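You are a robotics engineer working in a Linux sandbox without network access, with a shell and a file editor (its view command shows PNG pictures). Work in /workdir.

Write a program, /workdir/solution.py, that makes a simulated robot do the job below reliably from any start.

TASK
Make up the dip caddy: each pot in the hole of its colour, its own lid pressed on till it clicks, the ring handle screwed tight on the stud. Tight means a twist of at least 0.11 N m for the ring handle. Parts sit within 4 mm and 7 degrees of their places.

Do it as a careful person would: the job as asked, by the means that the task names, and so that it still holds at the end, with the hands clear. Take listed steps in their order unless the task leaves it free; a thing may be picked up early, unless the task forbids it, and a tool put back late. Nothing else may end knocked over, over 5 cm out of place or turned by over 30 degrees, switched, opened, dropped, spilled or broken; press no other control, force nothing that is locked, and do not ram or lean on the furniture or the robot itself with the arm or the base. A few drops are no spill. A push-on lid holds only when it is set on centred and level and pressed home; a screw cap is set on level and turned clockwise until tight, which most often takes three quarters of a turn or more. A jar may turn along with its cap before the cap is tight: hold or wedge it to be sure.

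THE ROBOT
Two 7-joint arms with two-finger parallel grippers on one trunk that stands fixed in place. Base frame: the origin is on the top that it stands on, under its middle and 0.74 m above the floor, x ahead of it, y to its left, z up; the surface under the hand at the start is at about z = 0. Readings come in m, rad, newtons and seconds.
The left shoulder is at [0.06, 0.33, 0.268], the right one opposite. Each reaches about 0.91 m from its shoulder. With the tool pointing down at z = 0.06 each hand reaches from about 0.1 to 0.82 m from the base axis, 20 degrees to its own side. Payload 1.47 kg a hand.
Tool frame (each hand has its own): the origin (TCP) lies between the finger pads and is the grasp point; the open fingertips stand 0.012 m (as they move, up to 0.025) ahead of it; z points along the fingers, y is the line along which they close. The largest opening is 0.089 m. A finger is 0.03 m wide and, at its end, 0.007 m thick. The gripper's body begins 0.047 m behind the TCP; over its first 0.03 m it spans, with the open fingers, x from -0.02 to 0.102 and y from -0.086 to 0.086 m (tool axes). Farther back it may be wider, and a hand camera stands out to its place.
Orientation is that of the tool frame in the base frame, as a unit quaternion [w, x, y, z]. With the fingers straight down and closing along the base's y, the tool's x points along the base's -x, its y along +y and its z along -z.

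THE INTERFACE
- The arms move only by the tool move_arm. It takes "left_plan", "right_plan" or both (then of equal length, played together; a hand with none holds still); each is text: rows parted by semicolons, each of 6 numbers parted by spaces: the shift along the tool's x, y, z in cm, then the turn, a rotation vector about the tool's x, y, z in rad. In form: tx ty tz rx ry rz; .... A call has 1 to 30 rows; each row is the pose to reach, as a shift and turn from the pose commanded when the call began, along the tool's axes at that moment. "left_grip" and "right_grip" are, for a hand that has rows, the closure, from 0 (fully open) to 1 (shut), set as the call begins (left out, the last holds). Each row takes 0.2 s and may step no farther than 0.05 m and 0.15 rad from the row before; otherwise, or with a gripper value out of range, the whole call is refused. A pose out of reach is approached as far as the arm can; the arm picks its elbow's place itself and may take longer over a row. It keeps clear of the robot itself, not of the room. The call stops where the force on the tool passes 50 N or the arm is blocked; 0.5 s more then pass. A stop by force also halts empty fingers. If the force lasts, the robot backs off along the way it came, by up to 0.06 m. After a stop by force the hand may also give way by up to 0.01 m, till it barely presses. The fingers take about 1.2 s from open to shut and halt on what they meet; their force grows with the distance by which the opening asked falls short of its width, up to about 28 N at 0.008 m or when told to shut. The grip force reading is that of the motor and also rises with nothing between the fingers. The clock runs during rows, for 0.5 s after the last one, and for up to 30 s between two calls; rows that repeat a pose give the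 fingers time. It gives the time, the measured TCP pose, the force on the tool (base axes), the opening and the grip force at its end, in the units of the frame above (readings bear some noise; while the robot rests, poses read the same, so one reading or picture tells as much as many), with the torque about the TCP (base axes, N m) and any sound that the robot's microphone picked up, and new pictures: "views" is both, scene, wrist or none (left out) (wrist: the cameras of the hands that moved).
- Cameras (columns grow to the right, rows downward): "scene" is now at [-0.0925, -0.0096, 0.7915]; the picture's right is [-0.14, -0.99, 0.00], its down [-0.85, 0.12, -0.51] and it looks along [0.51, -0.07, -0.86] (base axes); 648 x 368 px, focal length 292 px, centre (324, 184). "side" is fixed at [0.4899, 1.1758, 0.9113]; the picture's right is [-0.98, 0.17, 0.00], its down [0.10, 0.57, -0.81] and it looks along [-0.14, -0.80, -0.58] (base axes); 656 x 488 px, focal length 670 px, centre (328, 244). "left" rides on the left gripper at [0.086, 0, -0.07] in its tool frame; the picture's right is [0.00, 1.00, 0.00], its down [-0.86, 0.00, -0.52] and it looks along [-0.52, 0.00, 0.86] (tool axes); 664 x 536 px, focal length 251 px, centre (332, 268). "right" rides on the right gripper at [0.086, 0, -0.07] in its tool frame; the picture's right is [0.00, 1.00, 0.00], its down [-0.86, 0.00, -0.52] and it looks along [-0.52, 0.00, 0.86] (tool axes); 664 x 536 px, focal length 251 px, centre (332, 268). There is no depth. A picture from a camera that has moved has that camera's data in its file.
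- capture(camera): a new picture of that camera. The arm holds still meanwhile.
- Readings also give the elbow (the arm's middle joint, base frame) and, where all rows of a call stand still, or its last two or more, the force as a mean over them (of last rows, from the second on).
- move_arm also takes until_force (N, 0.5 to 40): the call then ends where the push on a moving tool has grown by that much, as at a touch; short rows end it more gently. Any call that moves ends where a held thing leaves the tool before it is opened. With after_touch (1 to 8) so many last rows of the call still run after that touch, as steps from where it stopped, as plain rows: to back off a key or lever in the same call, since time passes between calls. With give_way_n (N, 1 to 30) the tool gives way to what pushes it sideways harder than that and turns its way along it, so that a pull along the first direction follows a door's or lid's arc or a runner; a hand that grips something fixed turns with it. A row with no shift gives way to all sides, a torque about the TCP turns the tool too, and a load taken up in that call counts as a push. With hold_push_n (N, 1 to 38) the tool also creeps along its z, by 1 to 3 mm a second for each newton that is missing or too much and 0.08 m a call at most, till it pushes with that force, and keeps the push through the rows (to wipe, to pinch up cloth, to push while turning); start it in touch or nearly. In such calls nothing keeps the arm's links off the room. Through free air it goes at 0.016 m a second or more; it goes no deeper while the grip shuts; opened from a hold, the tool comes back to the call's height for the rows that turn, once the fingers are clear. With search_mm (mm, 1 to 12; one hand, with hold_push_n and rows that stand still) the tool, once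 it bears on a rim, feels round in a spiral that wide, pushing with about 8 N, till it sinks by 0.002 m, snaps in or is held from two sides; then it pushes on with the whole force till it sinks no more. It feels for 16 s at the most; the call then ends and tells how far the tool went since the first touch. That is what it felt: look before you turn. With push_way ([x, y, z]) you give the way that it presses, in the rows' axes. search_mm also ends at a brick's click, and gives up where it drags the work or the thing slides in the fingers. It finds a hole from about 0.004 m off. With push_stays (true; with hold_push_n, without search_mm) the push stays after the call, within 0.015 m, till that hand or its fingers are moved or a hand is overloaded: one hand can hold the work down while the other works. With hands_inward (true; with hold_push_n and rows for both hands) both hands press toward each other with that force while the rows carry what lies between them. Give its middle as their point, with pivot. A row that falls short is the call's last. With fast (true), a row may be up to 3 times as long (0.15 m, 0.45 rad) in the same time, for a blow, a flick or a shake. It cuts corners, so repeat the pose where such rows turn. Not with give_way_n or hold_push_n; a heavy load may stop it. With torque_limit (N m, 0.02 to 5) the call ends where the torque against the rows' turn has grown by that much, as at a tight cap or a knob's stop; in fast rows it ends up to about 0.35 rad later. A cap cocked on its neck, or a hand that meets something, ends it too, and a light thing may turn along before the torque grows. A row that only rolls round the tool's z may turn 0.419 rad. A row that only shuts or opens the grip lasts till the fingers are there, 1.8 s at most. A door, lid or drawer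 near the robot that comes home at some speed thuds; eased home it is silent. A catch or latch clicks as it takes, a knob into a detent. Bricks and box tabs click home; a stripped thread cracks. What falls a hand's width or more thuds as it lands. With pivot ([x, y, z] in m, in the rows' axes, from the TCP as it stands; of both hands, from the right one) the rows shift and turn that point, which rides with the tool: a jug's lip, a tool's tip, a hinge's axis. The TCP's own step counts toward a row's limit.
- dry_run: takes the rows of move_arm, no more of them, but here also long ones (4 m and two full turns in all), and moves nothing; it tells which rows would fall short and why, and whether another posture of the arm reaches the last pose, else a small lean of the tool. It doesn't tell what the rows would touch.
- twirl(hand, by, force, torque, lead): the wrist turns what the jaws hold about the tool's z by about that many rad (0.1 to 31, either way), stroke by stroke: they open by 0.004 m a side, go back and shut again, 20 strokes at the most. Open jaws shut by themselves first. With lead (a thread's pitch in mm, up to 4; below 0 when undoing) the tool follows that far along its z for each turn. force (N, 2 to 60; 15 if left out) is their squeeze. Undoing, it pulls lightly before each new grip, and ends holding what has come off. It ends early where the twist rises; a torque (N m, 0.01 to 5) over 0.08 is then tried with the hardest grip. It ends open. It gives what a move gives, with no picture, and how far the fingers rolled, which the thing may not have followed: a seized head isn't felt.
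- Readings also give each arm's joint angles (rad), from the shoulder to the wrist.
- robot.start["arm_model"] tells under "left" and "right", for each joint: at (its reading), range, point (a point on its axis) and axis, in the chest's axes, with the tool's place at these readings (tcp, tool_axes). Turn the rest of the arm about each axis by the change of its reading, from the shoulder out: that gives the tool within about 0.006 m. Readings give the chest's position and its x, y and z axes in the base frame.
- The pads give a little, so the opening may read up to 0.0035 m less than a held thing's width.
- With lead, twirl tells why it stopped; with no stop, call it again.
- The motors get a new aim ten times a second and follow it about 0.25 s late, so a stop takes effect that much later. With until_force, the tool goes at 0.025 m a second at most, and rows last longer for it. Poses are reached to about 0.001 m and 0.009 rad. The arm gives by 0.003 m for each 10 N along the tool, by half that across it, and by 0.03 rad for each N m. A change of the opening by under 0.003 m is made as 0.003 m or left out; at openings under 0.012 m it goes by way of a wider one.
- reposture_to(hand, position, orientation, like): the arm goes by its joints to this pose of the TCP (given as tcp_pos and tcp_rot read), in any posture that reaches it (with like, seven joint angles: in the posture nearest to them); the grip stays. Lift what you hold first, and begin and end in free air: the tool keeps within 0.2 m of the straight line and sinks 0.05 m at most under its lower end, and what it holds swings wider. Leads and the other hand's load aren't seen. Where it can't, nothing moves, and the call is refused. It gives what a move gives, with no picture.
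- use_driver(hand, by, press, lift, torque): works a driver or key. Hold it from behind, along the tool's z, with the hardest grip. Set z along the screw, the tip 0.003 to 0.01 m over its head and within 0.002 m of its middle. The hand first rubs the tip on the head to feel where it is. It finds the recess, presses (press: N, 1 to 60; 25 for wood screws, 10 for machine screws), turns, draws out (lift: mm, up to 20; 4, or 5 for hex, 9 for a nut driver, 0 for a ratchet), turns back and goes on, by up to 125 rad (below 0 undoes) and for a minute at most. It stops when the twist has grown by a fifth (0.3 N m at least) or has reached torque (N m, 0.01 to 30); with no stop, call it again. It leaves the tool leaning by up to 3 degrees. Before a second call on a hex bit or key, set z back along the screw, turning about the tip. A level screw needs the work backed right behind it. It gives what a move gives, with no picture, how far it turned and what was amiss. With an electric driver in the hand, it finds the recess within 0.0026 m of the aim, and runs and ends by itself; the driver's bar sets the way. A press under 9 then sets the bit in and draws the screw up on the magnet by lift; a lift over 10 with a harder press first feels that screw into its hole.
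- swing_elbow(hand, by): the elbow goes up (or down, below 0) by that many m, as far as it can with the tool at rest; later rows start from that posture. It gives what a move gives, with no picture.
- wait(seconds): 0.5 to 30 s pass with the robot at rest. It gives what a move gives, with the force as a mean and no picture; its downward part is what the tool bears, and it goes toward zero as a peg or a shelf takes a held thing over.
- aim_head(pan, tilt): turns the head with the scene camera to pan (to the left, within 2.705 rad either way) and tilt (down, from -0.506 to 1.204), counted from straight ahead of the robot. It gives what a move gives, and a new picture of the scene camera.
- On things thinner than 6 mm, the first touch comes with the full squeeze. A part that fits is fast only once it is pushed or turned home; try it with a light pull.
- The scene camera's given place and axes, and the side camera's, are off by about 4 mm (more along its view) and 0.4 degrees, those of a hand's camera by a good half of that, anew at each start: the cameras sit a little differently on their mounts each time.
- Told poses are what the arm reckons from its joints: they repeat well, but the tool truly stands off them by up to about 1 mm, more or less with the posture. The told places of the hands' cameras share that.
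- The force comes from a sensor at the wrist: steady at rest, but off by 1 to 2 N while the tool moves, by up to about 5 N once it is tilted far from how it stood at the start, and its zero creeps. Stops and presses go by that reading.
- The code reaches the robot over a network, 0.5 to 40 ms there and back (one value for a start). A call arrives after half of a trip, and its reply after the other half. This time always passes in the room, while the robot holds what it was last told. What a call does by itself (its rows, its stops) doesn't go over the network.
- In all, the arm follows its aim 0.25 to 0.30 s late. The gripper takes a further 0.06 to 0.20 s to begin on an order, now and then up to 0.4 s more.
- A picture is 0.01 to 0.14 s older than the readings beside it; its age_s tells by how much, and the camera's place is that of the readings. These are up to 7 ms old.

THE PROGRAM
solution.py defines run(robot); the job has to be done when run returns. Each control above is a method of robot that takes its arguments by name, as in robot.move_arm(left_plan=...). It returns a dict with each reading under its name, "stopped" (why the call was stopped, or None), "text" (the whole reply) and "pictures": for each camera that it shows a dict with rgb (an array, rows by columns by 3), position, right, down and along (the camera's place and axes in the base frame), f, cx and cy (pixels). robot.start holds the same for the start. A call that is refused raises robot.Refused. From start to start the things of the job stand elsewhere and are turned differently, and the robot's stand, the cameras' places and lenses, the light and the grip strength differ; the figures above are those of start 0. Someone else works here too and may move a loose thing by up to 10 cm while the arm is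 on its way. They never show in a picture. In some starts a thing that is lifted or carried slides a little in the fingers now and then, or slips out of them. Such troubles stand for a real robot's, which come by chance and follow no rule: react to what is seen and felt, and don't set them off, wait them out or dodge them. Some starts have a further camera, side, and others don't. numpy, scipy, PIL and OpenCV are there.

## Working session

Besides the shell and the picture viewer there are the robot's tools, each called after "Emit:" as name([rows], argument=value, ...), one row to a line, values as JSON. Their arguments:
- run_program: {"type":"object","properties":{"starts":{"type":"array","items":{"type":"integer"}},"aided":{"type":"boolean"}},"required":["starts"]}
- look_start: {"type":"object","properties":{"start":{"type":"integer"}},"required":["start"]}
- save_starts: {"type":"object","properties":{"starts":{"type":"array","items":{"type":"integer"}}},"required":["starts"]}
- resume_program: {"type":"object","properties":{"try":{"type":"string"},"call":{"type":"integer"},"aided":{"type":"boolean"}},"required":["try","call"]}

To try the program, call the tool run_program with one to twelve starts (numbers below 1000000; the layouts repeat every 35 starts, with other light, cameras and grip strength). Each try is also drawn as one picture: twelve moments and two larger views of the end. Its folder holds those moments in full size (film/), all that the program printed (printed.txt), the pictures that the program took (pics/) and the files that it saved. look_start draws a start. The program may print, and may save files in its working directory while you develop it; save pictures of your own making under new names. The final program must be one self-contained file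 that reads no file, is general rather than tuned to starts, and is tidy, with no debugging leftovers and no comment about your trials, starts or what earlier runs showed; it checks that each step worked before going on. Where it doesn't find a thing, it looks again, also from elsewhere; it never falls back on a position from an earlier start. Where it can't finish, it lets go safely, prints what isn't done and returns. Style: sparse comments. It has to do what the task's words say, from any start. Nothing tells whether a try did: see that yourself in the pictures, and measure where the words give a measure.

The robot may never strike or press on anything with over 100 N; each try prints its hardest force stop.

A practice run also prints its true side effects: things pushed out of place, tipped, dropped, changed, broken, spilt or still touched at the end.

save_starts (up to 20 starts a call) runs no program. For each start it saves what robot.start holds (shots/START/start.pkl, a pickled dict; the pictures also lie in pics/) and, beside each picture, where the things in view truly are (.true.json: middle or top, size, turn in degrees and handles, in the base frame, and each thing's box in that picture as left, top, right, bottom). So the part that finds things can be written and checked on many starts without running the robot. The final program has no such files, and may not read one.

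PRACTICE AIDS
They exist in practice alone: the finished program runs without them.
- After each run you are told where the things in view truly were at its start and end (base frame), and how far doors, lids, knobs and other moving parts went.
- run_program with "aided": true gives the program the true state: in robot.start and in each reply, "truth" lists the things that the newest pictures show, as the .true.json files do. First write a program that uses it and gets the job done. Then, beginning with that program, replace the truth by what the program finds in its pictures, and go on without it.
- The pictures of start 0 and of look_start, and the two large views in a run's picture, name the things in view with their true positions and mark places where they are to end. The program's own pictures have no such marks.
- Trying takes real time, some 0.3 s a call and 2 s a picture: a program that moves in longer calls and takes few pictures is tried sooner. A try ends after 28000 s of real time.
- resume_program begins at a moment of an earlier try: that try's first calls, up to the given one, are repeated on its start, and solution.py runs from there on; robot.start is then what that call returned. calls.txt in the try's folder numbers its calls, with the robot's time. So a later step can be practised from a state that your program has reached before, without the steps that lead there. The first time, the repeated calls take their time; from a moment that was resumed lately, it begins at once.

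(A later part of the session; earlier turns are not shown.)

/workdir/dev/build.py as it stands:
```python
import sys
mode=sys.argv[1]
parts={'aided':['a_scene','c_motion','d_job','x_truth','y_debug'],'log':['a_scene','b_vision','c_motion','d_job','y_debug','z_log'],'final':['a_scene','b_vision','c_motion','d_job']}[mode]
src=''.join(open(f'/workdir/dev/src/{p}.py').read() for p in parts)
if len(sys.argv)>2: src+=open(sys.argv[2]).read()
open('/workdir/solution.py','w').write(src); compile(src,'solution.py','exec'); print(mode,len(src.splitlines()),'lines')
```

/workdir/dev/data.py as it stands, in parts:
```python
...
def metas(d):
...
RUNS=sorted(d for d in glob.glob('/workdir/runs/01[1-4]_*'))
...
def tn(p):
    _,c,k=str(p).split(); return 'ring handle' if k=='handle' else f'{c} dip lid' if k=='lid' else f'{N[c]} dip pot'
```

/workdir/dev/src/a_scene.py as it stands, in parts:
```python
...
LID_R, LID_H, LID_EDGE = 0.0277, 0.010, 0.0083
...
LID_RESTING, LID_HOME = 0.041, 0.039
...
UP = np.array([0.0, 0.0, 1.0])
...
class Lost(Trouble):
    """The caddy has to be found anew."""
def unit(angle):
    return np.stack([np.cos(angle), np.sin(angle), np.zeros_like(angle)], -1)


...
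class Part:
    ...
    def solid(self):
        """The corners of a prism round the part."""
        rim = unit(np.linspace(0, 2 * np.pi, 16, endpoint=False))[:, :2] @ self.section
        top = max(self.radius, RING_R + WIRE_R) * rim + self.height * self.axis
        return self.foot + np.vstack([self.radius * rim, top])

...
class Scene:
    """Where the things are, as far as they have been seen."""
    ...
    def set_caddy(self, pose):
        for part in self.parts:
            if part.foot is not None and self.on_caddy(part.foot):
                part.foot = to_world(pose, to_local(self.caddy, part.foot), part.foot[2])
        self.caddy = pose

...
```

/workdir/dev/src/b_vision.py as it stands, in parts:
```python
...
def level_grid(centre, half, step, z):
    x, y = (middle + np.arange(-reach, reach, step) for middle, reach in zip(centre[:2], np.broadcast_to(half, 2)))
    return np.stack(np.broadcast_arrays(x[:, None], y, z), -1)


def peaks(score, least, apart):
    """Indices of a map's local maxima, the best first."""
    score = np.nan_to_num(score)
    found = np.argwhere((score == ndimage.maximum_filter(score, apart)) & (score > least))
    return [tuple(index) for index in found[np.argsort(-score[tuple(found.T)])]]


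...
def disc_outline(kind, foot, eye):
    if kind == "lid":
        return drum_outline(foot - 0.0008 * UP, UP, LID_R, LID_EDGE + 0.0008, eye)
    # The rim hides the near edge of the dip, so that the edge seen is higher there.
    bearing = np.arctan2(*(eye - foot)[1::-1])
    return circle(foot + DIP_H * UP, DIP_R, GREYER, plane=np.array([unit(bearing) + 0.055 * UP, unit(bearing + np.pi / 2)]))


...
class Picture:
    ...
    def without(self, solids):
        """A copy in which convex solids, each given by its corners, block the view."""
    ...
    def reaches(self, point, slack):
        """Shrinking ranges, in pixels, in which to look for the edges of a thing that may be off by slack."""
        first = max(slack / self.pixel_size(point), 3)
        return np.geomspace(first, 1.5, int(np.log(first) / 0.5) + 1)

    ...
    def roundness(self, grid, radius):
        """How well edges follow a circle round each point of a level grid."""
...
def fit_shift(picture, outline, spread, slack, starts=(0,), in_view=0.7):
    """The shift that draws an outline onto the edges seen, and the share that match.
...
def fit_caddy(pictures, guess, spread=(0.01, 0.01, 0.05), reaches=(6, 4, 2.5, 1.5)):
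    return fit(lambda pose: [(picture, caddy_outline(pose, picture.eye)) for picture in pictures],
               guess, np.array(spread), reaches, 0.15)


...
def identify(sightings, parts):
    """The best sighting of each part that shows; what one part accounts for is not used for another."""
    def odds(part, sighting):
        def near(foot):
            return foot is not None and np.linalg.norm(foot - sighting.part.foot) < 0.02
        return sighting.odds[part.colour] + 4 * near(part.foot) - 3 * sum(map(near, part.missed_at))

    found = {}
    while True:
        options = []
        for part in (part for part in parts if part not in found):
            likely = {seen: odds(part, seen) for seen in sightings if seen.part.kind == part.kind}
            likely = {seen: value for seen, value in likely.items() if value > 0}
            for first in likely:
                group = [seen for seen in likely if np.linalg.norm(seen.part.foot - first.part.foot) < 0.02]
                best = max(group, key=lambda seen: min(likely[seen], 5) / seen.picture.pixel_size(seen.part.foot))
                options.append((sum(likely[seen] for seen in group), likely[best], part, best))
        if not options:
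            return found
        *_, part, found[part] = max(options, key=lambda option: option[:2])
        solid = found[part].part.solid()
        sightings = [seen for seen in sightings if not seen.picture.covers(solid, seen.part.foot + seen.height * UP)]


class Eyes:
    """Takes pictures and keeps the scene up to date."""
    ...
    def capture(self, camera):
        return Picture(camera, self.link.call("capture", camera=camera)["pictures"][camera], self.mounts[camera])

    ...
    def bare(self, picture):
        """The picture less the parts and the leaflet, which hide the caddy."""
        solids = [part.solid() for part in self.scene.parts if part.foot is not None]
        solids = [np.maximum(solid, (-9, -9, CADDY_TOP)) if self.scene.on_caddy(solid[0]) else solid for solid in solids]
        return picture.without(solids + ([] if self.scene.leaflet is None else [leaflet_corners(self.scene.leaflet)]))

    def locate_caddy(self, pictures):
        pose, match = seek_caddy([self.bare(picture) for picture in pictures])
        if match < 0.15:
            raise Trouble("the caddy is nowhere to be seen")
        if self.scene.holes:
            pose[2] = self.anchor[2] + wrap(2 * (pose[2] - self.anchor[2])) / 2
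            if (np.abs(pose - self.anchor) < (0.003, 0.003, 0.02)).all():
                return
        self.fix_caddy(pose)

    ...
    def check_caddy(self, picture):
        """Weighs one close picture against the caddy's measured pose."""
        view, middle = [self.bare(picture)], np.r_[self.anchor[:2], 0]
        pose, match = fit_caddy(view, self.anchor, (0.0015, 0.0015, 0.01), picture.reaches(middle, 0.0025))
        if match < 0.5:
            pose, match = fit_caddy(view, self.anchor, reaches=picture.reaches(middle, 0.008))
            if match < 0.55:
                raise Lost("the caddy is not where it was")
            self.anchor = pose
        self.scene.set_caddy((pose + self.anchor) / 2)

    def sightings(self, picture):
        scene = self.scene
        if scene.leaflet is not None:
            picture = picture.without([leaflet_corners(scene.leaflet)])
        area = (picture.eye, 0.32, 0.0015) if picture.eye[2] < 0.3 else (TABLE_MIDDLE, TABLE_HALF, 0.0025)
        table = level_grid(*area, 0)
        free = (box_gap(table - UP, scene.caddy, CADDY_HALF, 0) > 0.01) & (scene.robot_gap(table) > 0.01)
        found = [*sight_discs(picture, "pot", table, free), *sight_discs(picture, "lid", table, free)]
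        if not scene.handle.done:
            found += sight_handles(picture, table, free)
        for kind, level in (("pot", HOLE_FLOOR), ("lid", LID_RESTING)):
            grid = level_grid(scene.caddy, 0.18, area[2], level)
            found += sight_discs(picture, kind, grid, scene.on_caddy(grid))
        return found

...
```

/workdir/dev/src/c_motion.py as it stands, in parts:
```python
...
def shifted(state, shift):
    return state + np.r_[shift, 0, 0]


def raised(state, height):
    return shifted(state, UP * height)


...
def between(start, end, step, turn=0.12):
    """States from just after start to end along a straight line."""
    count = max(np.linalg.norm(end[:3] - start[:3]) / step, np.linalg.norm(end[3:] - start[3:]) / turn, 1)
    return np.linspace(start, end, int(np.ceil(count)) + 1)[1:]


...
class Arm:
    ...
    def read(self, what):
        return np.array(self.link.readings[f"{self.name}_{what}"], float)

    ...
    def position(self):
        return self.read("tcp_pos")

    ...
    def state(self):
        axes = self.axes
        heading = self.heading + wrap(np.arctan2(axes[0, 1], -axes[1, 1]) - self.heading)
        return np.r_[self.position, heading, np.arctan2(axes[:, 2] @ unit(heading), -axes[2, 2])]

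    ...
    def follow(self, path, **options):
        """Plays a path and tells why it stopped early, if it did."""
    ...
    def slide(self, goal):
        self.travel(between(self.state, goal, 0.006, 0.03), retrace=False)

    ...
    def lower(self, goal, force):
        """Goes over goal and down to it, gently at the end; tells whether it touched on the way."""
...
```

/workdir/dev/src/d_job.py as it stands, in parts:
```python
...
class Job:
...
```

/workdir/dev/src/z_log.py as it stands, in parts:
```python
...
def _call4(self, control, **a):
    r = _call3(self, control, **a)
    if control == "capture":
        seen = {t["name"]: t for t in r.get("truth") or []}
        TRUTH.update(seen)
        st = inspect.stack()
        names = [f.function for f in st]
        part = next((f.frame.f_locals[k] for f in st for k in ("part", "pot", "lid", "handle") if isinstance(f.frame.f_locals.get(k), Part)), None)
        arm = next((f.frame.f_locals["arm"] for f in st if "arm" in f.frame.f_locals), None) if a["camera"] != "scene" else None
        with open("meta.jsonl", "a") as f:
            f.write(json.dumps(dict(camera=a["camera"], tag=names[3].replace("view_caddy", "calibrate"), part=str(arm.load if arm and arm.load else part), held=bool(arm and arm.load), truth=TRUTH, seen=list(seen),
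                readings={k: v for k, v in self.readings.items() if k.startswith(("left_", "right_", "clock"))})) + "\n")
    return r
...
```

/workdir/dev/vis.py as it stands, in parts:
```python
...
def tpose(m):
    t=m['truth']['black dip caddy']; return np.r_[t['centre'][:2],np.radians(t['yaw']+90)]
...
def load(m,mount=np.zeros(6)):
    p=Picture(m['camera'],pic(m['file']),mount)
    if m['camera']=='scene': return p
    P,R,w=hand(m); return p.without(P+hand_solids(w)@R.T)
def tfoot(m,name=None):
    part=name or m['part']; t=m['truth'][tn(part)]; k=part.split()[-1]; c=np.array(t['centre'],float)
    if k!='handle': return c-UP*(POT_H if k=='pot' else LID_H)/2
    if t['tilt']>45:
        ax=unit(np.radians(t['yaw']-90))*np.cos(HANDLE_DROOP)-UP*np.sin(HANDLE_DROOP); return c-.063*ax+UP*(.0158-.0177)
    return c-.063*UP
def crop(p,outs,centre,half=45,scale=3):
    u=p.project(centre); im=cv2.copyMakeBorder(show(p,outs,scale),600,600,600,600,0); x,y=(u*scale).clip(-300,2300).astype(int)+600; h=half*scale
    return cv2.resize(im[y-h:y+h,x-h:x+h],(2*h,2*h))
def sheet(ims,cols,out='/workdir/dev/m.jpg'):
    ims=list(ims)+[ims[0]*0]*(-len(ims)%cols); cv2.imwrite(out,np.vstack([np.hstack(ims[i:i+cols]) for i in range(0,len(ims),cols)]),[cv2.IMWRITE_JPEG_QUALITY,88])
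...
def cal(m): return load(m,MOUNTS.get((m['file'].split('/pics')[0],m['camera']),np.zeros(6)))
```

View /workdir/runs/015_start7/film.png

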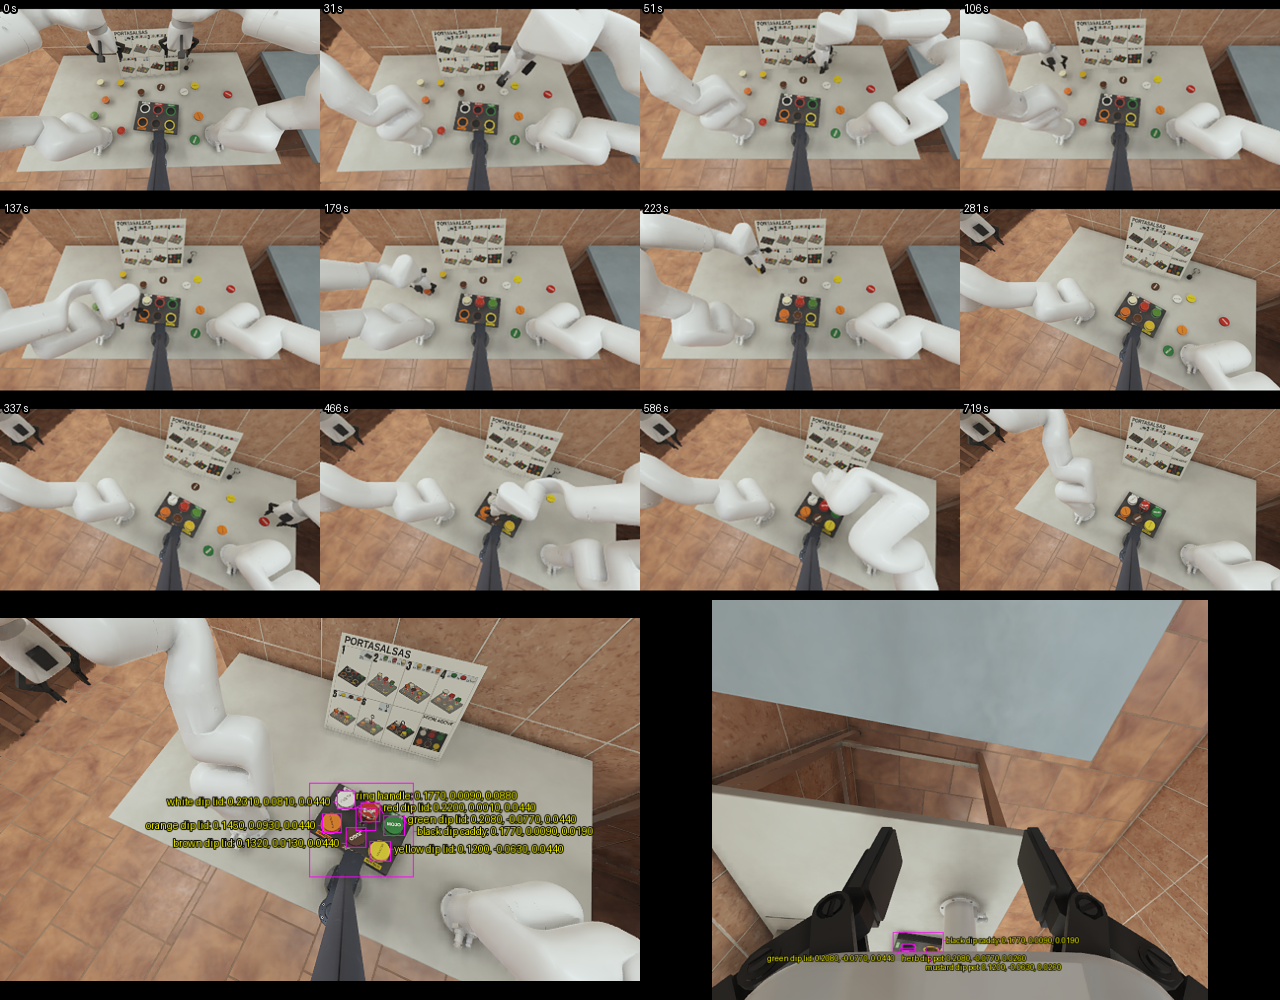

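```bash
cd /workdir && grep -n -B8 -A6 "yellow lid is not on" runs/015_start7/log.txt | cut -c1-170; grep holes runs/015_start7/log.txt | tail -1 | cut -c180-; grep -n -B3 -A3 "lid down 0.00[3-9]\|pot down 0.00[2-9]" runs/015_start*/log.txt | cut -c10-170; cat > /tmp/t.py <<'EOF'
exec(open('/workdir/dev/vis.py').read())
import ast
def mounts(d):
    l=[l for l in open(d+'/log.txt') if 'mounts' in l][-1]; return {k:np.array(v)/1e3 for k,v in ast.literal_eval(l.split('mounts')[1].strip()).items()}
d='/workdir/runs/015_start7'; M=metas(d); mo=mounts(d)
m=[m for m in M if m['tag']=='press' and 'yellow' in m['part']][0]; print(m['file'])
p=load(m,mo[m['camera']]); f=tfoot(m); f[2]=LID_RESTING; g=np.array([0.1208,-0.0553,0.041])
sheet([crop(p,[],f,70,3),crop(p,[disc_outline('lid',f,p.eye)],f,70,3),crop(p,[disc_outline('lid',g,p.eye)],f,70,3)],3)
for x in (f,g): print(fit_shift(p,disc_outline('lid',x,p.eye),(.005,.005,1e-6),.0022))
grid=level_grid(f,.02,.0015,LID_RESTING+LID_EDGE); grid=level_grid(tpose(m),.18,.0015,LID_RESTING+LID_EDGE); r=p.roundness(grid,LID_R)
for i in peaks(r,.3,9)[:10]: print(((grid[i]-f)*1e3).round(1),r[i].round(2))
EOF
python3 /tmp/t.py
```

```text
127-   463 pressed -0.0015 F [-0.6 -3.1 14.1] M [-0.1  -0.02  0.  ]
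128-   find the yellow lid True [ 0.4012 -0.2574 -0.    ] moved [ 0.  -0.2  0. ] err [ 0.2  0.6 -0. ] tilt 0
129-477 took the yellow lid right r 0.35 twist 3 pitch 0 w 0.0547 dry 71 real 450
130-   load the yellow lid moved [ 0.9 -0.  -0.5] err [0.  1.  0.4] tilt 0
131-   caddy [0.2 0.4 0.1] err [-0.7 -0.1]
132-   485 lid down -0.0000 F [-0.2 -0.2  0.6] M [ 0.03 -0.04  0.  ]
133-   caddy [0.3 0.3 0. ] err [-0.7 -0.1]
134-   find the yellow lid True [ 0.1208 -0.0553  0.041 ] moved [-0.6  7.4  0. ] err [-1.2  7.7  0. ] tilt 0
135:TROUBLE 488 s: the yellow lid is not on its pot
136-   find the yellow lid True [ 0.121  -0.0634  0.041 ] moved [ 0.2 -8.   0. ] err [-1.  -0.4  0. ] tilt 0
137-515 took the yellow lid left r 0.39 twist -9 pitch 0 w 0.0552 dry 76 real 485
138-   load the yellow lid moved [ 0.3  0.9 -0.4] err [-0.3 -0.5  0.7] tilt 1
139-   caddy [-0.1  0.3  0.4] err [-1.  -0.2]
140-   521 lid down 0.0004 F [0.9 0.1 0.8] M [0.01 0.12 0.01]
141-   caddy [0.1 0.5 0.4] err [-0.9  0.1]
2, 3.1, -4.4, -0.3, -2.9, -0.1], 'right': [-0.0, -0.3, 2.7, 0.4, 1.6, -1.3], 'scene': [-0.2, 0.2, 3.1, -0.3, -1.3, -1.7]}
start7/log.txt-52-223 took the yellow pot left r 0.37 twist -33 pitch 0 w 0.0475 dry 35 real 211
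start7/log.txt-53-   load the yellow pot moved [-0.  0.  0.] err [1.7 0.2 1.2] tilt 4
start7/log.txt-54-   caddy [-0.2  0.2  0.2] err [-1.3  0.1]
start7/log.txt:55:   230 pot down 0.0030 F [-0.1  0.2  0.6] M [-0.05 -0.02  0.  ]
start7/log.txt-56-   caddy [0.  0.1 0.1] err [-1.1  0. ]
start7/log.txt-57-   find the yellow pot True [ 0.1205 -0.0631  0.006 ] moved [-1.1  0.4  0. ] err [-0.5 -0.1  0. ] tilt 0
start7/log.txt-58-   find the white lid True [ 0.3526 -0.1778  0.    ] moved [-0.4 -0.1 -0. ] err [-0.4  0.2  0. ] tilt 0

start7/log.txt-78-303 took the white lid right r 0.34 twist 3 pitch 0 w 0.0547 dry 50 real 283
start7/log.txt-79-   load the white lid moved [ 0.9  0.3 -0.8] err [-0.6  1.1  0.3] tilt 0
start7/log.txt-80-   caddy [-0.1 -0.1  0.6] err [ 4.4 -1. ]
start7/log.txt:81:   310 lid down 0.0055 F [-0.3  0.1  0.7] M [ 0.03 -0.04 -0.01]
start7/log.txt-82-   load the white lid moved [0.2 0.4 0.1] err [-0.1  0.6  0.5] tilt 0
start7/log.txt-83-   find the white pot True [0.2322 0.0817 0.006 ] moved [-4.9  2.  -0. ] err [0.2 0.7 0. ] tilt 0
start7/log.txt-84-   load the white lid moved [-0.3  0.1 -0.3] err [-0.3  0.4  0.7] tilt 0Traceback (most recent call last):
  File "/tmp/t.py", line 6, in <module>
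    m=[m for m in M if m['tag']=='press' and 'yellow' in m['part']][0]; print(m['file'])
      ~~~~~~~~~~~~~~~~~~~~~~~~~~~~~~~~~~~~~~~~~~~~~~~~~~~~~~~~~~~~~^^^
IndexError: list index out of range
```

View /workdir/dev/m.jpg

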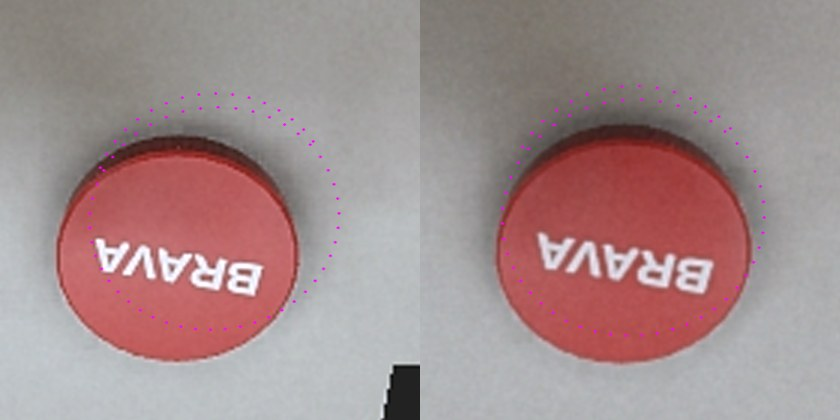

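```bash
cd /workdir && sed -i 's/tag=names\[3\].replace("view_caddy", "calibrate")/tag=next(n for n in names if hasattr(Job, n) and n != "call").replace("view_caddy", "calibrate")/' dev/src/z_log.py && cat >> dev/vis.py <<'EOF'
import ast
def mounts(d):
    l=[l for l in open(d+'/log.txt') if 'mounts' in l][-1]; return {k:np.array(v)/1e3 for k,v in ast.literal_eval(l.split('mounts')[1].strip()).items()}
def at(d,clock):
    M=metas(d); m=min(M,key=lambda m:abs(m['readings']['clock']-clock)); return m,load(m,mounts(d)[m['camera']])
EOF
cat > /tmp/t.py <<'EOF'
exec(open('/workdir/dev/vis.py').read())
m,p=at('/workdir/runs/015_start7',488); print(m['file'],m['part'])
f=tfoot(m); f[2]=LID_RESTING; g=np.array([0.1208,-0.0553,0.041])
sheet([crop(p,[],f,70,3),crop(p,[disc_outline('lid',f,p.eye)],f,70,3),crop(p,[disc_outline('lid',g,p.eye)],f,70,3)],3)
for x in (f,g): print(fit_shift(p,disc_outline('lid',x,p.eye),(.005,.005,1e-6),.0022))
grid=level_grid(tpose(m),.18,.0015,LID_RESTING+LID_EDGE); r=p.roundness(grid,LID_R)
for i in peaks(r,.3,9)[:10]: print(((grid[i]-f)*1e3).round(1),r[i].round(2))
EOF
python3 /tmp/t.py
```

```text
/workdir/runs/015_start7/pics/367_right.png the yellow lid
(array([-0.00040501,  0.00004919,  0.        ]), np.float64(0.7146682945057193))
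(array([ 0.00003165, -0.00005936,  0.        ]), np.float64(0.3708938522120602))
[-0.5  0.   8.3] 0.79
[97.  64.5  8.3] 0.76
[10.  76.5  8.3] 0.64
[ 83.5 -13.5   8.3] 0.57
[-2.  10.5  8.3] 0.43
[83.5 67.5  8.3] 0.37
[71.5  0.   8.3] 0.36
```

View /workdir/dev/m.jpg

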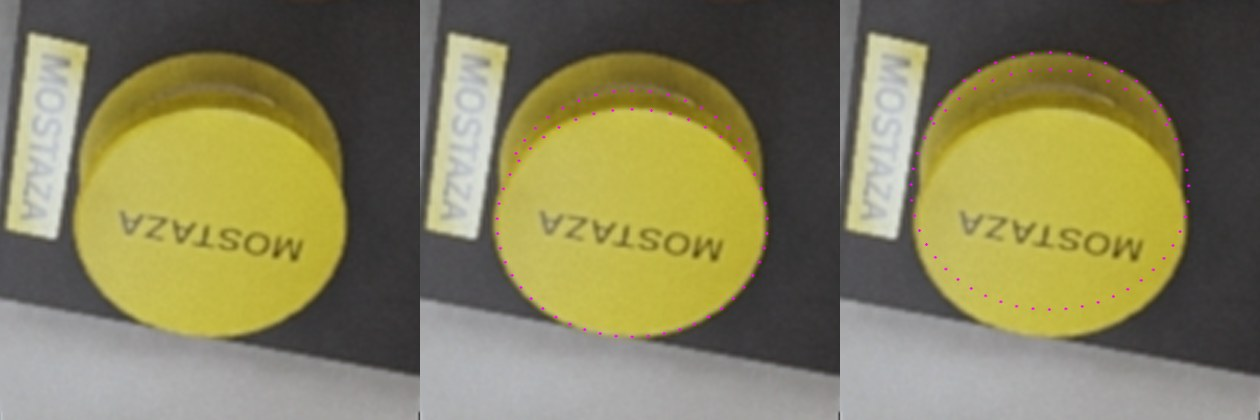

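```bash
cd /workdir && sed -i 's/key=lambda seen: min(likely\[seen\], 5) \/ seen.picture/key=lambda seen: np.sqrt(likely[seen]) \/ seen.picture/' dev/src/b_vision.py && grep -n "sqrt(likely" dev/src/b_vision.py && cat > /tmp/t.py <<'EOF'
exec(open('/workdir/dev/vis.py').read())
rng=np.random.default_rng(0); R=[]
for d in RUNS[5::2]:
    for m in metas(d):
        if m['tag'] not in ('aim','seat_pot','press'): continue
        sc=Scene(); sc.caddy=tp=tpose(m); ey=Eyes(None,sc)
        for q in sc.parts:
            if tn(q) in m['truth'] and q.kind!='handle': q.foot=tfoot(m,str(q))
        p=cal(m)
        if m['held']:
            q=[q for q in sc.parts if str(q)==m['part']][0]; q.foot=tfoot(m); q.lying=False; p=p.without([q.solid()]); q.foot=None
        view=[ey.bare(p)]; mid=np.r_[tp[:2],0]; row=[]
        for off in (0,.003,.005,.008):
            a=tp+np.r_[off*unit(rng.uniform(0,7))[:2],0]
            t,mt=fit_caddy(view,a,(.0015,.0015,.01),p.reaches(mid,.0025)); w,mw=fit_caddy(view,a,reaches=p.reaches(mid,.008))
            row.append([mt,mw,np.linalg.norm((t-tp)[:2])*1e3,np.linalg.norm((w-tp)[:2])*1e3,np.linalg.norm((t-a)[:2])*1e3])
        R.append(row)
R=np.array(R); np.save('/tmp/R.npy',R)
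for i,off in enumerate((0,3,5,8)):
    r=R[:,i]; print('off',off)
    for n,v in (('mt',r[:,0]),('mw',r[:,1]),('mw-mt',r[:,1]-r[:,0]),('et',r[:,2]),('ew',r[:,3]),('t-a',r[:,4])): print('  ',n,np.percentile(v,[0,2,10,50,90,98,100]).round(2))
EOF
time python3 /tmp/t.py
```

```text
390:                best = max(group, key=lambda seen: np.sqrt(likely[seen]) / seen.picture.pixel_size(seen.part.foot))
off 0
   mt [0.66 0.69 0.74 0.84 0.9  0.94 0.97]
   mw [0.52 0.69 0.74 0.84 0.9  0.94 0.97]
   mw-mt [-0.17 -0.01 -0.    0.    0.    0.01  0.08]
   et [0.09 0.17 0.35 0.8  1.57 2.09 2.45]
   ew [0.09 0.18 0.37 0.84 1.93 2.37 2.77]
   t-a [0.09 0.17 0.35 0.8  1.57 2.09 2.45]
off 3
   mt [0.16 0.35 0.54 0.82 0.9  0.94 0.97]
   mw [0.49 0.53 0.72 0.84 0.9  0.94 0.97]
   mw-mt [-0.08 -0.   -0.    0.    0.25  0.48  0.61]
   et [0.09 0.17 0.36 0.95 2.5  3.43 4.19]
   ew [0.09 0.18 0.37 0.85 2.01 3.21 4.  ]
   t-a [0.07 0.57 1.22 2.63 3.53 4.11 4.3 ]
off 5
   mt [0.14 0.18 0.24 0.43 0.85 0.9  0.94]
   mw [0.19 0.44 0.56 0.83 0.9  0.93 0.97]
   mw-mt [-0.09 -0.01 -0.    0.33  0.59  0.69  0.7 ]
   et [0.15 0.36 0.65 3.68 5.28 5.85 6.6 ]
   ew [0.13 0.2  0.38 0.91 3.01 6.28 7.56]
   t-a [0.05 0.24 0.64 2.07 4.67 5.34 6.02]
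off 8
   mt [0.08 0.1  0.14 0.27 0.44 0.57 0.78]
   mw [0.21 0.26 0.37 0.79 0.88 0.91 0.95]
   mw-mt [-0.06 -0.    0.02  0.49  0.71  0.76  0.81]
   et [0.59 2.54 6.11 7.42 8.47 8.95 9.55]
   ew [ 0.16  0.25  0.46  1.23  6.59  8.73 10.69]
   t-a [0.04 0.17 0.41 1.2  2.6  5.65 7.51]
real	0m54.614s
user	0m53.301s
sys	0m0.417s
```

```bash
cd /workdir && python3 - <<'EOF'
p='dev/src/b_vision.py'; s=open(p).read()
a=s.index('        view, middle = [self.bare(picture)]'); b=s.index('    def sightings(self, picture):')
s=s[:a]+'''        view, reaches = [self.bare(picture)], picture.reaches(np.r_[self.anchor[:2], 0], 0.0025)
        pose, match = fit_caddy(view, self.anchor, (0.0015, 0.0015, 0.01), reaches)
        if match < 0.64:
            guesses = self.anchor + level_grid((0, 0), 0.01, 0.004, 0).reshape(-1, 3) + (0.002, 0.002, 0)
            pose, match = max((fit_caddy(view, guess, reaches=reaches) for guess in guesses), key=lambda found: found[1])
        if match < 0.55:
            raise Lost("the caddy is not where it was")
        if np.linalg.norm((pose - self.anchor) * (1, 1, 0.1)) > 0.003:
            self.anchor = pose
        self.scene.set_caddy((pose + self.anchor) / 2)

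'''+s[b:]
s=s.replace("< (0.003, 0.003, 0.02)).all()","< (0.008, 0.008, 0.04)).all()")
open(p,'w').write(s)
EOF
cat >> dev/src/z_log.py <<'EOF'
import pickle, os
_attempt = Job.attempt
def _attempt2(self, step, *parts):
    if parts:
        r, self.link.robot = self.link.robot, None
        v, self.viewpoints = self.viewpoints, None
        self.link.readings.pop("pictures", None)
        os.makedirs("states", exist_ok=True)
        def flat(o): return {k: x for k, x in vars(o).items() if k not in ("link", "scene")}
        sc = self.scene
        pickle.dump(dict(parts=[vars(p) for p in sc.parts], scene={k: getattr(sc, k) for k in ("caddy", "holes", "leaflet")}, eyes=flat(self.eyes),
                         arms=[{k: x for k, x in flat(a).items() if k != "load"} for a in self.arms]),
                    open(f"states/{self.link.readings['clock']:06.1f}_{parts[0].colour}_{parts[0].kind}.pkl", "wb"))
        self.link.robot, self.viewpoints = r, v
    return _attempt(self, step, *parts)
Job.attempt = _attempt2
def restored(robot, file):
    job, s = Job(robot), pickle.load(open(file, "rb"))
    for p, v in zip(job.scene.parts, s["parts"]): vars(p).update(v)
    vars(job.scene).update(s["scene"]); vars(job.eyes).update(s["eyes"])
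    for a, v in zip(job.arms, s["arms"]): vars(a).update(v)
    return job
EOF
tail -45 runs/015_start5/log.txt | cut -c1-150; grep -n "" runs/015_start5/calls.txt | sed -n '300,372p' | cut -c1-130
```

```text
   362 pressed -0.0016 F [-2.8 -2.7 16.6] M [-0.19  0.1   0.02]
   find the brown lid True [ 0.3247 -0.1251  0.    ] moved [ 0.  -0.3 -0. ] err [-0.3 -0.1  0. ] tilt 0
376 took the brown lid right r 0.33 twist 7 pitch 0 w 0.0553 dry 55 real 361
   load the brown lid moved [1.3 0.3 0.2] err [ 0.5  0.7 -0.4] tilt 0
   caddy [-0.4  0.4 -0.1] err [-0.4  0.3]
   383 lid down -0.0003 F [-0.2  0.1  0.5] M [-0.03 -0.05  0.01]
   caddy [-0.2  0.3  0. ] err [-0.2  0.2]
   find the brown lid True [0.2351 0.1035 0.041 ] moved [ 0.   0.3 -0. ] err [ 0.1  0.5 -0. ] tilt 0
   391 press touch -0.0000 F [-0.7 -0.2  0.7] M [ 0.   -0.07  0.01]
   394 pressed -0.0016 F [-2.1 -3.7 18.4] M [-0.2   0.01  0.  ]
   find the yellow lid True [ 0.1885 -0.2708 -0.    ] moved [-0.   0.2 -0. ] err [ 0.5  0.2 -0. ] tilt 0
408 took the yellow lid right r 0.14 twist 5 pitch -12 w 0.0556 dry 59 real 393
   load the yellow lid moved [-0.3 -0.2  0. ] err [-0.   0.1 -0.2] tilt 0
   caddy [-0.2  0.1 -0.2] err [-0.2  0. ]
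   416 lid down -0.0001 F [ 0.  -0.2  0.7] M [ 0.02 -0.01  0.01]
   caddy [-0.1  0.  -0.5] err [-0.1 -0. ]
   find the yellow lid True [0.1552 0.0988 0.041 ] moved [ 0.3 -0.9  0. ] err [ 0.2 -0.2  0. ] tilt 0
   424 press touch -0.0001 F [-0.3 -0.4  0.8] M [ 0.04 -0.05  0.02]
   426 pressed -0.0015 F [-2.  -3.  14.1] M [-0.13  0.03  0.01]
   find the ring handle True [ 0.499  -0.3065  0.0158] moved [ 0.2  0.8 -0. ] err [1.7 0.  0. ] tilt 97
440 took the ring handle right r 0.40 twist -48 pitch 55 w 0.008 dry 63 real 427
   load the ring handle moved [ 0.1 -0.1  1. ] err [-2.  -1.7 -1.4] tilt 0
   find the ring handle True [ 0.324  -0.1196 -0.    ] moved [ 3.6  1.2 -0. ] err [ 2.  -0.6 -0. ] tilt 0
475 took the ring handle left r 0.52 twist 10 pitch 0 w 0.0056 dry 67 real 453
   load the ring handle moved [0.5 0.1 0.1] err [ 1.8 -1.2  0.6] tilt 0
   load the ring handle moved [0. 0. 0.] err [ 1.3 -0.1 -0.3] tilt 0
   caddy [ 0.2  0.1 -0.1] err [0.2 0.1]
   481 knob down -0.0003 F [ 1.6  2.5 -0.6] M [-0.03  0.09  0.01]
   486 stroke 3.14 None -0.0005 F [-2.9  5.3  4.7] M [-0.06 -0.02  0.03]
   498 stroke 6.28 None -0.0022 F [-3.7  1.4  2.9] M [-0.09  0.    0.02]
   510 stroke 9.42 None -0.0019 F [-0.2  1.7  2.8] M [-0.09  0.28  0.02]
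   521 stroke 12.57 None -0.0025 F [-3.5  1.9  3.7] M [-0.07 -0.02  0.03]
   532 stroke 15.72 None -0.0035 F [-3.5  2.2  3.9] M [-0.1   0.04  0.03]
   544 stroke 18.67 stopped in row 21 (left hand): the torque grew by the amount asked; the commanded pose is now the measured one -0.0041 F [-0.2  1.
   545 tighten 0.1500 F [-0.1  0.4 -0.3] M [-0.06  0.03  0.15]
   546 tighten 0.1600 F [ 0.1  0.4 -0.1] M [-0.06  0.03  0.16]
   547 tighten 0.1800 F [ 0.1  0.3 -0.1] M [-0.06  0.03  0.18]
   548 tighten 0.1800 F [ 0.2  0.5 -0.1] M [-0.08  0.03  0.18]
   549 tighten 0.2000 F [ 0.2  0.6 -0.2] M [-0.09  0.05  0.2 ]
   550 tighten 0.1900 F [ 0.1  0.7 -0.2] M [-0.12  0.02  0.19]
   551 tighten 0.1900 F [-0.1  0.6 -0.4] M [-0.1   0.    0.19]
   552 tighten 0.2000 F [-0.2  0.7 -0.4] M [-0.11  0.    0.2 ]
   553 tighten 0.1800 F [-0.1  0.7 -0.5] M [-0.12  0.    0.18]
   554 tighten 0.2000 F [ 0.   0.7 -0.4] M [-0.11  0.02  0.2 ]
   555 tighten 0.2600 F [-0.1  0.4 -0.2] M [-0.07  0.02  0.26]
300:300 437.8 s move_arm
301:301 439.3 s move_arm
302:302 440.5 s move_arm
303:303 440.6 s dry_run
304:304 445.3 s move_arm
305:305 445.3 s capture
306:306 449.3 s move_arm
307:307 451.1 s move_arm
308:308 452.2 s move_arm
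309:309 452.2 s dry_run
310:310 458.0 s move_arm
311:311 458.8 s move_arm
312:312 458.8 s dry_run
313:313 458.8 s dry_run
314:314 460.1 s move_arm
315:315 466.8 s move_arm
316:316 467.5 s move_arm
317:317 467.5 s capture
318:318 472.5 s move_arm
319:319 474.0 s move_arm
320:320 475.1 s move_arm
321:321 475.1 s capture
322:322 475.2 s dry_run
323:323 477.6 s move_arm
324:324 477.6 s capture
325:325 481.4 s move_arm
326:326 486.1 s move_arm
327:327 488.2 s move_arm
328:328 490.6 s move_arm
329:329 491.3 s move_arm
330:330 493.1 s move_arm
331:331 497.8 s move_arm
332:332 499.9 s move_arm
333:333 502.4 s move_arm
334:334 503.1 s move_arm
335:335 504.8 s move_arm
336:336 509.6 s move_arm
337:337 511.1 s move_arm
338:338 513.5 s move_arm
339:339 514.2 s move_arm
340:340 515.9 s move_arm
341:341 520.6 s move_arm
342:342 522.8 s move_arm
343:343 525.1 s move_arm
344:344 525.9 s move_arm
345:345 527.6 s move_arm
346:346 532.3 s move_arm
347:347 534.5 s move_arm
348:348 537.1 s move_arm
349:349 537.9 s move_arm
350:350 539.6 s move_arm
351:351 544.3 s move_arm
352:352 545.2 s move_arm
353:353 546.2 s move_arm
354:354 547.1 s move_arm
355:355 548.0 s move_arm
356:356 549.0 s move_arm
357:357 549.9 s move_arm
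358:358 550.8 s move_arm
359:359 551.8 s move_arm
360:360 552.7 s move_arm
361:361 553.6 s move_arm
362:362 554.6 s move_arm
363:363 556.3 s move_arm
364:364 557.2 s move_arm
365:365 557.2 s dry_run
366:366 563.8 s move_arm
367:367 565.7 s move_arm
```

```bash
cd /workdir && cat > /tmp/e.py <<'EOF'


def run(robot):
    job = Job(robot); arm = job.arms[0]; L = job.link
    def tr():
        T = {t["name"]: t for t in L.robot.capture(camera="left")["truth"]}
        return {k: (T[k]["centre"], T[k].get("tilt")) for k in ("ring handle", "hot dip pot", "gravy dip pot") if k in T}
    s0 = arm.state; T = tr(); print(s0.round(4), T)
    h = np.array(T["ring handle"][0]); base = shifted(s0, np.array([0.236, 0.059, 0.092]) - h)
    for off in ((0, 0), (2, 0), (-2, 0), (3, 0), (-3, 0), (4, 0), (-4, 0), (5.5, 0), (0, 1.5), (0, -1.5), (0, 2.5), (0, -2.5), (0, 3.5), (0, -3.5)):
        st = shifted(base, np.r_[off, 0] / 1e3)
        arm.slide(raised(st, 0.035)); rest = arm.read("force")
        arm.lower(raised(st, -0.006), 3.0)
        print(off, "z %.1f" % ((arm.position[2] - st[2]) * 1e3), (arm.read("force") - rest).round(1), arm.read("moment"), tr()["ring handle"], L.sounds); L.sounds.clear()
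        arm.slide(raised(arm.state, st[2] + 0.035 - arm.position[2]))
    print(tr())
EOF
python3 dev/build.py log /tmp/e.py
```

```text
log 1682 lines
```

Emit:
resume_program(try="015_start5", call=324, aided=true)

```text
start 5: the program ran to its end; ended at 530 s after 58 calls; force stops 0; side effects: dip handle is still touched; picture: runs/016_start5/film.png
truly, at the start (base frame, m): black dip caddy middle [0.236, 0.059, 0.019], turned -178.0 degrees; garlic dip pot middle [0.137, 0.219, 0.02], turned 42.0 degrees; hot dip pot middle [0.268, 0.229, 0.02], turned 66.0 degrees; herb dip pot middle [0.392, 0.381, 0.02], turned 53.0 degrees; almond dip pot middle [0.543, 0.296, 0.02], turned 146.0 degrees; gravy dip pot middle [0.408, 0.274, 0.02], turned -120.0 degrees; mustard dip pot middle [0.37, 0.198, 0.02], turned -95.0 degrees; white dip lid middle [0.416, -0.101, 0.005], turned 176.0 degrees; red dip lid middle [0.299, -0.232, 0.005], turned -117.0 degrees; green dip lid middle [0.221, -0.124, 0.005], turned 6.0 degrees; orange dip lid middle [0.556, -0.357, 0.005], turned -140.0 degrees; brown dip lid middle [0.325, -0.125, 0.005], turned -27.0 degrees; yellow dip lid middle [0.188, -0.271, 0.005], turned 152.0 degrees; ring handle middle [0.448, -0.268, 0.01], turned -128.0 degrees; leaflet middle [0.569, 0.004, 0.133], turned -90.0 degrees
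truly, at the end (base frame, m): black dip caddy middle [0.238, 0.059, 0.019], turned -179.0 degrees; garlic dip pot middle [0.318, 0.015, 0.026], turned 41.0 degrees; hot dip pot middle [0.239, 0.013, 0.026], turned 23.0 degrees; herb dip pot middle [0.16, 0.013, 0.026], turned -27.0 degrees; almond dip pot middle [0.318, 0.103, 0.026], turned 45.0 degrees; gravy dip pot middle [0.236, 0.105, 0.026], turned -168.0 degrees; mustard dip pot middle [0.158, 0.101, 0.026], turned -115.0 degrees; white dip lid middle [0.318, 0.015, 0.044], turned -85.0 degrees; red dip lid middle [0.239, 0.013, 0.044], turned -79.0 degrees; green dip lid middle [0.16, 0.013, 0.044], turned 5.0 degrees; orange dip lid middle [0.318, 0.103, 0.044], turned -81.0 degrees; brown dip lid middle [0.236, 0.105, 0.044], turned -35.0 degrees; yellow dip lid middle [0.158, 0.101, 0.044], turned 171.0 degrees; ring handle middle [0.235, 0.056, 0.127], turned 2.0 degrees; leaflet middle [0.569, 0.004, 0.133], turned -90.0 degrees
[0.2359 0.0596 0.2036 0.026  0.002 ] {'ring handle': ([0.235, 0.06, 0.141], 0), 'hot dip pot': ([0.237, 0.014, 0.026], 0), 'gravy dip pot': ([0.235, 0.102, 0.026], 0)}
(0, 0) z 0.3 [0.  2.6 1.9] [-0.06  0.05  0.  ] ([0.236, 0.059, 0.092], 0) []
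(2, 0) z 20.0 [-0.3  0.2  1.3] [-0.01  0.02  0.01] ([0.237, 0.06, 0.112], 0) []
(-2, 0) z 20.2 [-0.1  0.2  0.3] [-0.08  0.05  0.  ] ([0.233, 0.059, 0.112], 0) []
(3, 0) z 16.8 [-0.1 -0.1 -0.3] [-0.07  0.01  0.01] ([0.239, 0.058, 0.109], 1) []
(-3, 0) z 8.2 [-0.1 -1.1  0.3] [-0.07  0.07  0.  ] ([0.233, 0.059, 0.1], 0) []
(4, 0) z 0.1 [ 0.2 -1.6 -2.4] [-0.14 -0.06  0.  ] ([0.238, 0.058, 0.092], 0) []
(-4, 0) z 8.1 [ 0.1 -0.1  0.5] [-0.09  0.04  0.  ] ([0.232, 0.058, 0.1], 0) []
(5.5, 0) z 8.1 [ 0.  -0.3  1.2] [-0.09  0.05  0.01] ([0.241, 0.059, 0.1], 0) []
(0, 1.5) z -0.0 [ 0.5 -1.2 -1.4] [-0.1   0.04  0.02] ([0.236, 0.06, 0.092], 0) []
(0, -1.5) z 19.8 [-0.1 -0.2  0.2] [-0.06  0.03  0.  ] ([0.235, 0.058, 0.112], 1) []
(0, 2.5) z 16.9 [-0.3  0.2  1.5] [-0.07  0.04  0.  ] ([0.234, 0.062, 0.109], 1) []
(0, -2.5) z 20.0 [-0.3  0.1  0. ] [-0.07  0.07  0.  ] ([0.236, 0.057, 0.112], 1) []
(0, 3.5) z -0.2 [ 0.5 -2.3 -1.2] [-0.07  0.06  0.04] ([0.236, 0.061, 0.092], 0) []
(0, -3.5) z 19.4 [-0.5 -0.4  0.2] [-0.09  0.02  0.  ] ([0.236, 0.056, 0.111], 1) []
{'ring handle': ([0.235, 0.056, 0.127], 1), 'hot dip pot': ([0.239, 0.013, 0.026], 0), 'gravy dip pot': ([0.236, 0.105, 0.026], 0)}
```

```bash
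cd /workdir && cat > /tmp/e.py <<'EOF'


def run(robot):
    job = Job(robot); arm = job.arms[0]; L = job.link
    def tr():
        T = {t["name"]: t for t in L.robot.capture(camera="left")["truth"]}
        return {k: (T[k]["centre"], T[k].get("tilt")) for k in ("ring handle", "black dip caddy", "hot dip pot", "gravy dip pot") if k in T}
    s0 = arm.state; T = tr()
    h = np.array(T["ring handle"][0]); base0 = shifted(s0, np.array([0.236, 0.059, 0.092]) - h)
    for off in ((2, -1.5), (-2, 1.5), (2.5, 0), (-2.5, 0), (3, 0), (0, -2.5), (0, 2.5), (0, -4), (2, 4), (-2, -2)):
        c = np.array(T["black dip caddy"][0]); base = shifted(base0, np.r_[c[:2] - (0.236, 0.059), 0])
        st = shifted(base, np.r_[off, 0] / 1e3)
        entry = shifted(st, 0.022 * unit(st[3]) + 0.0125 * UP)
        arm.slide(raised(entry, 0.025)); rest = arm.read("force")
        a = arm.lower(entry, 3.0)
        b = arm.follow(between(arm.state, raised(st, 0.0125), 0.002)); f = (arm.read("force") - rest).round(1)
        arm.lower(raised(st, -0.006), 3.0); T = tr()
        print(off, a, b, f, "z %.1f" % ((arm.position[2] - st[2]) * 1e3), (arm.read("force") - rest).round(1), list(T.values()), L.sounds); L.sounds.clear()
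        arm.slide(raised(arm.state, st[2] + 0.035 - arm.position[2]))
EOF
python3 dev/build.py log /tmp/e.py; awk '$2>372 && $2<392' runs/015_start5/calls.txt
```

```text
log 1685 lines
251 372.6 s move_arm
252 374.6 s move_arm
253 376.1 s move_arm
254 376.1 s dry_run
255 378.6 s move_arm
256 378.6 s capture
257 382.8 s move_arm
258 383.9 s move_arm
259 384.6 s move_arm
260 384.9 s dry_run
261 385.6 s move_arm
262 385.6 s capture
263 387.6 s move_arm
264 390.9 s move_arm
265 391.6 s move_arm
```

Emit:
resume_program(try="015_start5", call=324, aided=true)

```text
start 5: the program ran to its end; ended at 570 s after 61 calls; force stops 0; side effects: dip handle is still touched; picture: runs/017_start5/film.png
truly, at the start (base frame, m): black dip caddy middle [0.236, 0.059, 0.019], turned -178.0 degrees; garlic dip pot middle [0.137, 0.219, 0.02], turned 42.0 degrees; hot dip pot middle [0.268, 0.229, 0.02], turned 66.0 degrees; herb dip pot middle [0.392, 0.381, 0.02], turned 53.0 degrees; almond dip pot middle [0.543, 0.296, 0.02], turned 146.0 degrees; gravy dip pot middle [0.408, 0.274, 0.02], turned -120.0 degrees; mustard dip pot middle [0.37, 0.198, 0.02], turned -95.0 degrees; white dip lid middle [0.416, -0.101, 0.005], turned 176.0 degrees; red dip lid middle [0.299, -0.232, 0.005], turned -117.0 degrees; green dip lid middle [0.221, -0.124, 0.005], turned 6.0 degrees; orange dip lid middle [0.556, -0.357, 0.005], turned -140.0 degrees; brown dip lid middle [0.325, -0.125, 0.005], turned -27.0 degrees; yellow dip lid middle [0.188, -0.271, 0.005], turned 152.0 degrees; ring handle middle [0.448, -0.268, 0.01], turned -128.0 degrees; leaflet middle [0.569, 0.004, 0.133], turned -90.0 degrees
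truly, at the end (base frame, m): black dip caddy middle [0.236, 0.058, 0.019], turned -180.0 degrees; garlic dip pot middle [0.316, 0.014, 0.026], turned 40.0 degrees; hot dip pot middle [0.234, 0.012, 0.026], turned 56.0 degrees; herb dip pot middle [0.158, 0.012, 0.026], turned -27.0 degrees; almond dip pot middle [0.317, 0.101, 0.026], turned 44.0 degrees; gravy dip pot middle [0.237, 0.102, 0.026], turned 168.0 degrees; mustard dip pot middle [0.157, 0.1, 0.026], turned -117.0 degrees; white dip lid middle [0.316, 0.014, 0.044], turned -85.0 degrees; red dip lid middle [0.234, 0.012, 0.044], turned -46.0 degrees; green dip lid middle [0.158, 0.012, 0.044], turned 4.0 degrees; orange dip lid middle [0.317, 0.101, 0.044], turned -82.0 degrees; brown dip lid middle [0.237, 0.102, 0.044], turned -60.0 degrees; yellow dip lid middle [0.157, 0.1, 0.044], turned 170.0 degrees; ring handle middle [0.234, 0.057, 0.127], turned 1.0 degrees; leaflet middle [0.569, 0.004, 0.133], turned -90.0 degrees
(2, -1.5) False None [0.1 0.2 0.1] z -0.3 [ 0.2  2.6 -0.4] [([0.237, 0.058, 0.092], 0), ([0.237, 0.058, 0.019], 0), ([0.238, 0.013, 0.026], 0), ([0.235, 0.104, 0.026], 0)] []
(-2, 1.5) False None [ 0.  -0.1  0.2] z 7.8 [-0.1  0.4  1.3] [([0.235, 0.058, 0.1], 0), ([0.238, 0.058, 0.019], 0), ([0.239, 0.012, 0.026], 0), ([0.235, 0.103, 0.026], 0)] []
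(2.5, 0) False None [-0.2 -0.1 -0.3] z 7.8 [0.2 0.1 1. ] [([0.241, 0.058, 0.1], 1), ([0.238, 0.058, 0.019], 0), ([0.239, 0.012, 0.026], 0), ([0.235, 0.103, 0.026], 0)] []
(-2.5, 0) False None [ 0.4 -0.2  0.2] z 7.8 [ 0.1 -0.4  0.7] [([0.234, 0.058, 0.1], 1), ([0.238, 0.058, 0.019], 0), ([0.239, 0.012, 0.026], 0), ([0.235, 0.103, 0.026], 0)] []
(3, 0) False None [0.  0.1 0. ] z 5.2 [-0.1  0.5 -0.1] [([0.24, 0.058, 0.097], 0), ([0.238, 0.058, 0.019], 0), ([0.239, 0.012, 0.026], 0), ([0.235, 0.103, 0.026], 0)] []
(0, -2.5) False None [0.2 0.1 0.1] z -0.5 [0.5 0.5 0.8] [([0.237, 0.056, 0.092], 0), ([0.237, 0.056, 0.019], 0), ([0.238, 0.011, 0.026], 0), ([0.234, 0.102, 0.026], 0)] []
(0, 2.5) False None [ 0.  -0.3 -0.1] z -0.5 [-0.8 -2.8 -1.8] [([0.236, 0.057, 0.092], 0), ([0.236, 0.057, 0.019], 0), ([0.236, 0.012, 0.026], 0), ([0.233, 0.103, 0.026], 0)] []
(0, -4) False None [0.2 0.8 0.2] z 11.6 [0.  0.4 0.5] [([0.236, 0.054, 0.104], 2), ([0.236, 0.058, 0.019], 0), ([0.234, 0.012, 0.026], 0), ([0.234, 0.104, 0.026], 0)] []
(2, 4) False None [ 0.4 -1.1  0.3] z 12.3 [-0.1 -0.2  0.5] [([0.237, 0.061, 0.105], 1), ([0.236, 0.058, 0.019], 0), ([0.237, 0.013, 0.026], 0), ([0.234, 0.104, 0.026], 1)] []
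(-2, -2) False None [ 0.3  0.  -0.1] z 4.6 [ 0.6 -0.1 -0.2] [([0.234, 0.056, 0.097], 1), ([0.236, 0.058, 0.019], 0), ([0.234, 0.012, 0.026], 0), ([0.237, 0.101, 0.026], 0)] []
```

```bash
cd /workdir && cat > /tmp/e.py <<'EOF'


def run(robot):
    job = Job(robot); arm = job.arms[1]; L = job.link
    def tr():
        T = {t["name"]: t for t in L.robot.capture(camera="right")["truth"]}
        return {k: (T[k]["centre"], T[k].get("tilt")) for k in ("brown dip lid", "gravy dip pot") if k in T}
    T = tr(); pot = np.array([0.2355, 0.103, 0.046]); print(T, arm.state.round(3))
    for off in ((0, 0), (1.5, 0), (-1.5, 0), (2.5, 0), (-2.5, 0), (0, 2.5), (0, -2.5), (3.5, 0), (-3.5, 0), (0, 3.5), (0, -3.5), (5, 0), (0, 5), (0, 0)):
        T = tr()
        if "gravy dip pot" in T: pot[:2] = T["gravy dip pot"][0][:2]
        st = shifted(arm.state, pot - T["brown dip lid"][0] + np.r_[off, 0] / 1e3); rest = arm.read("force")
        arm.lower(raised(st, -0.005), 3.0)
        print(off, "z %.1f" % ((arm.position[2] - st[2]) * 1e3), (arm.read("force") - rest).round(1), list(tr().values()), L.sounds); L.sounds.clear()
        arm.slide(raised(arm.state, st[2] + 0.02 - arm.position[2]))
EOF
python3 dev/build.py log /tmp/e.py
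```

```text
log 1681 lines
```

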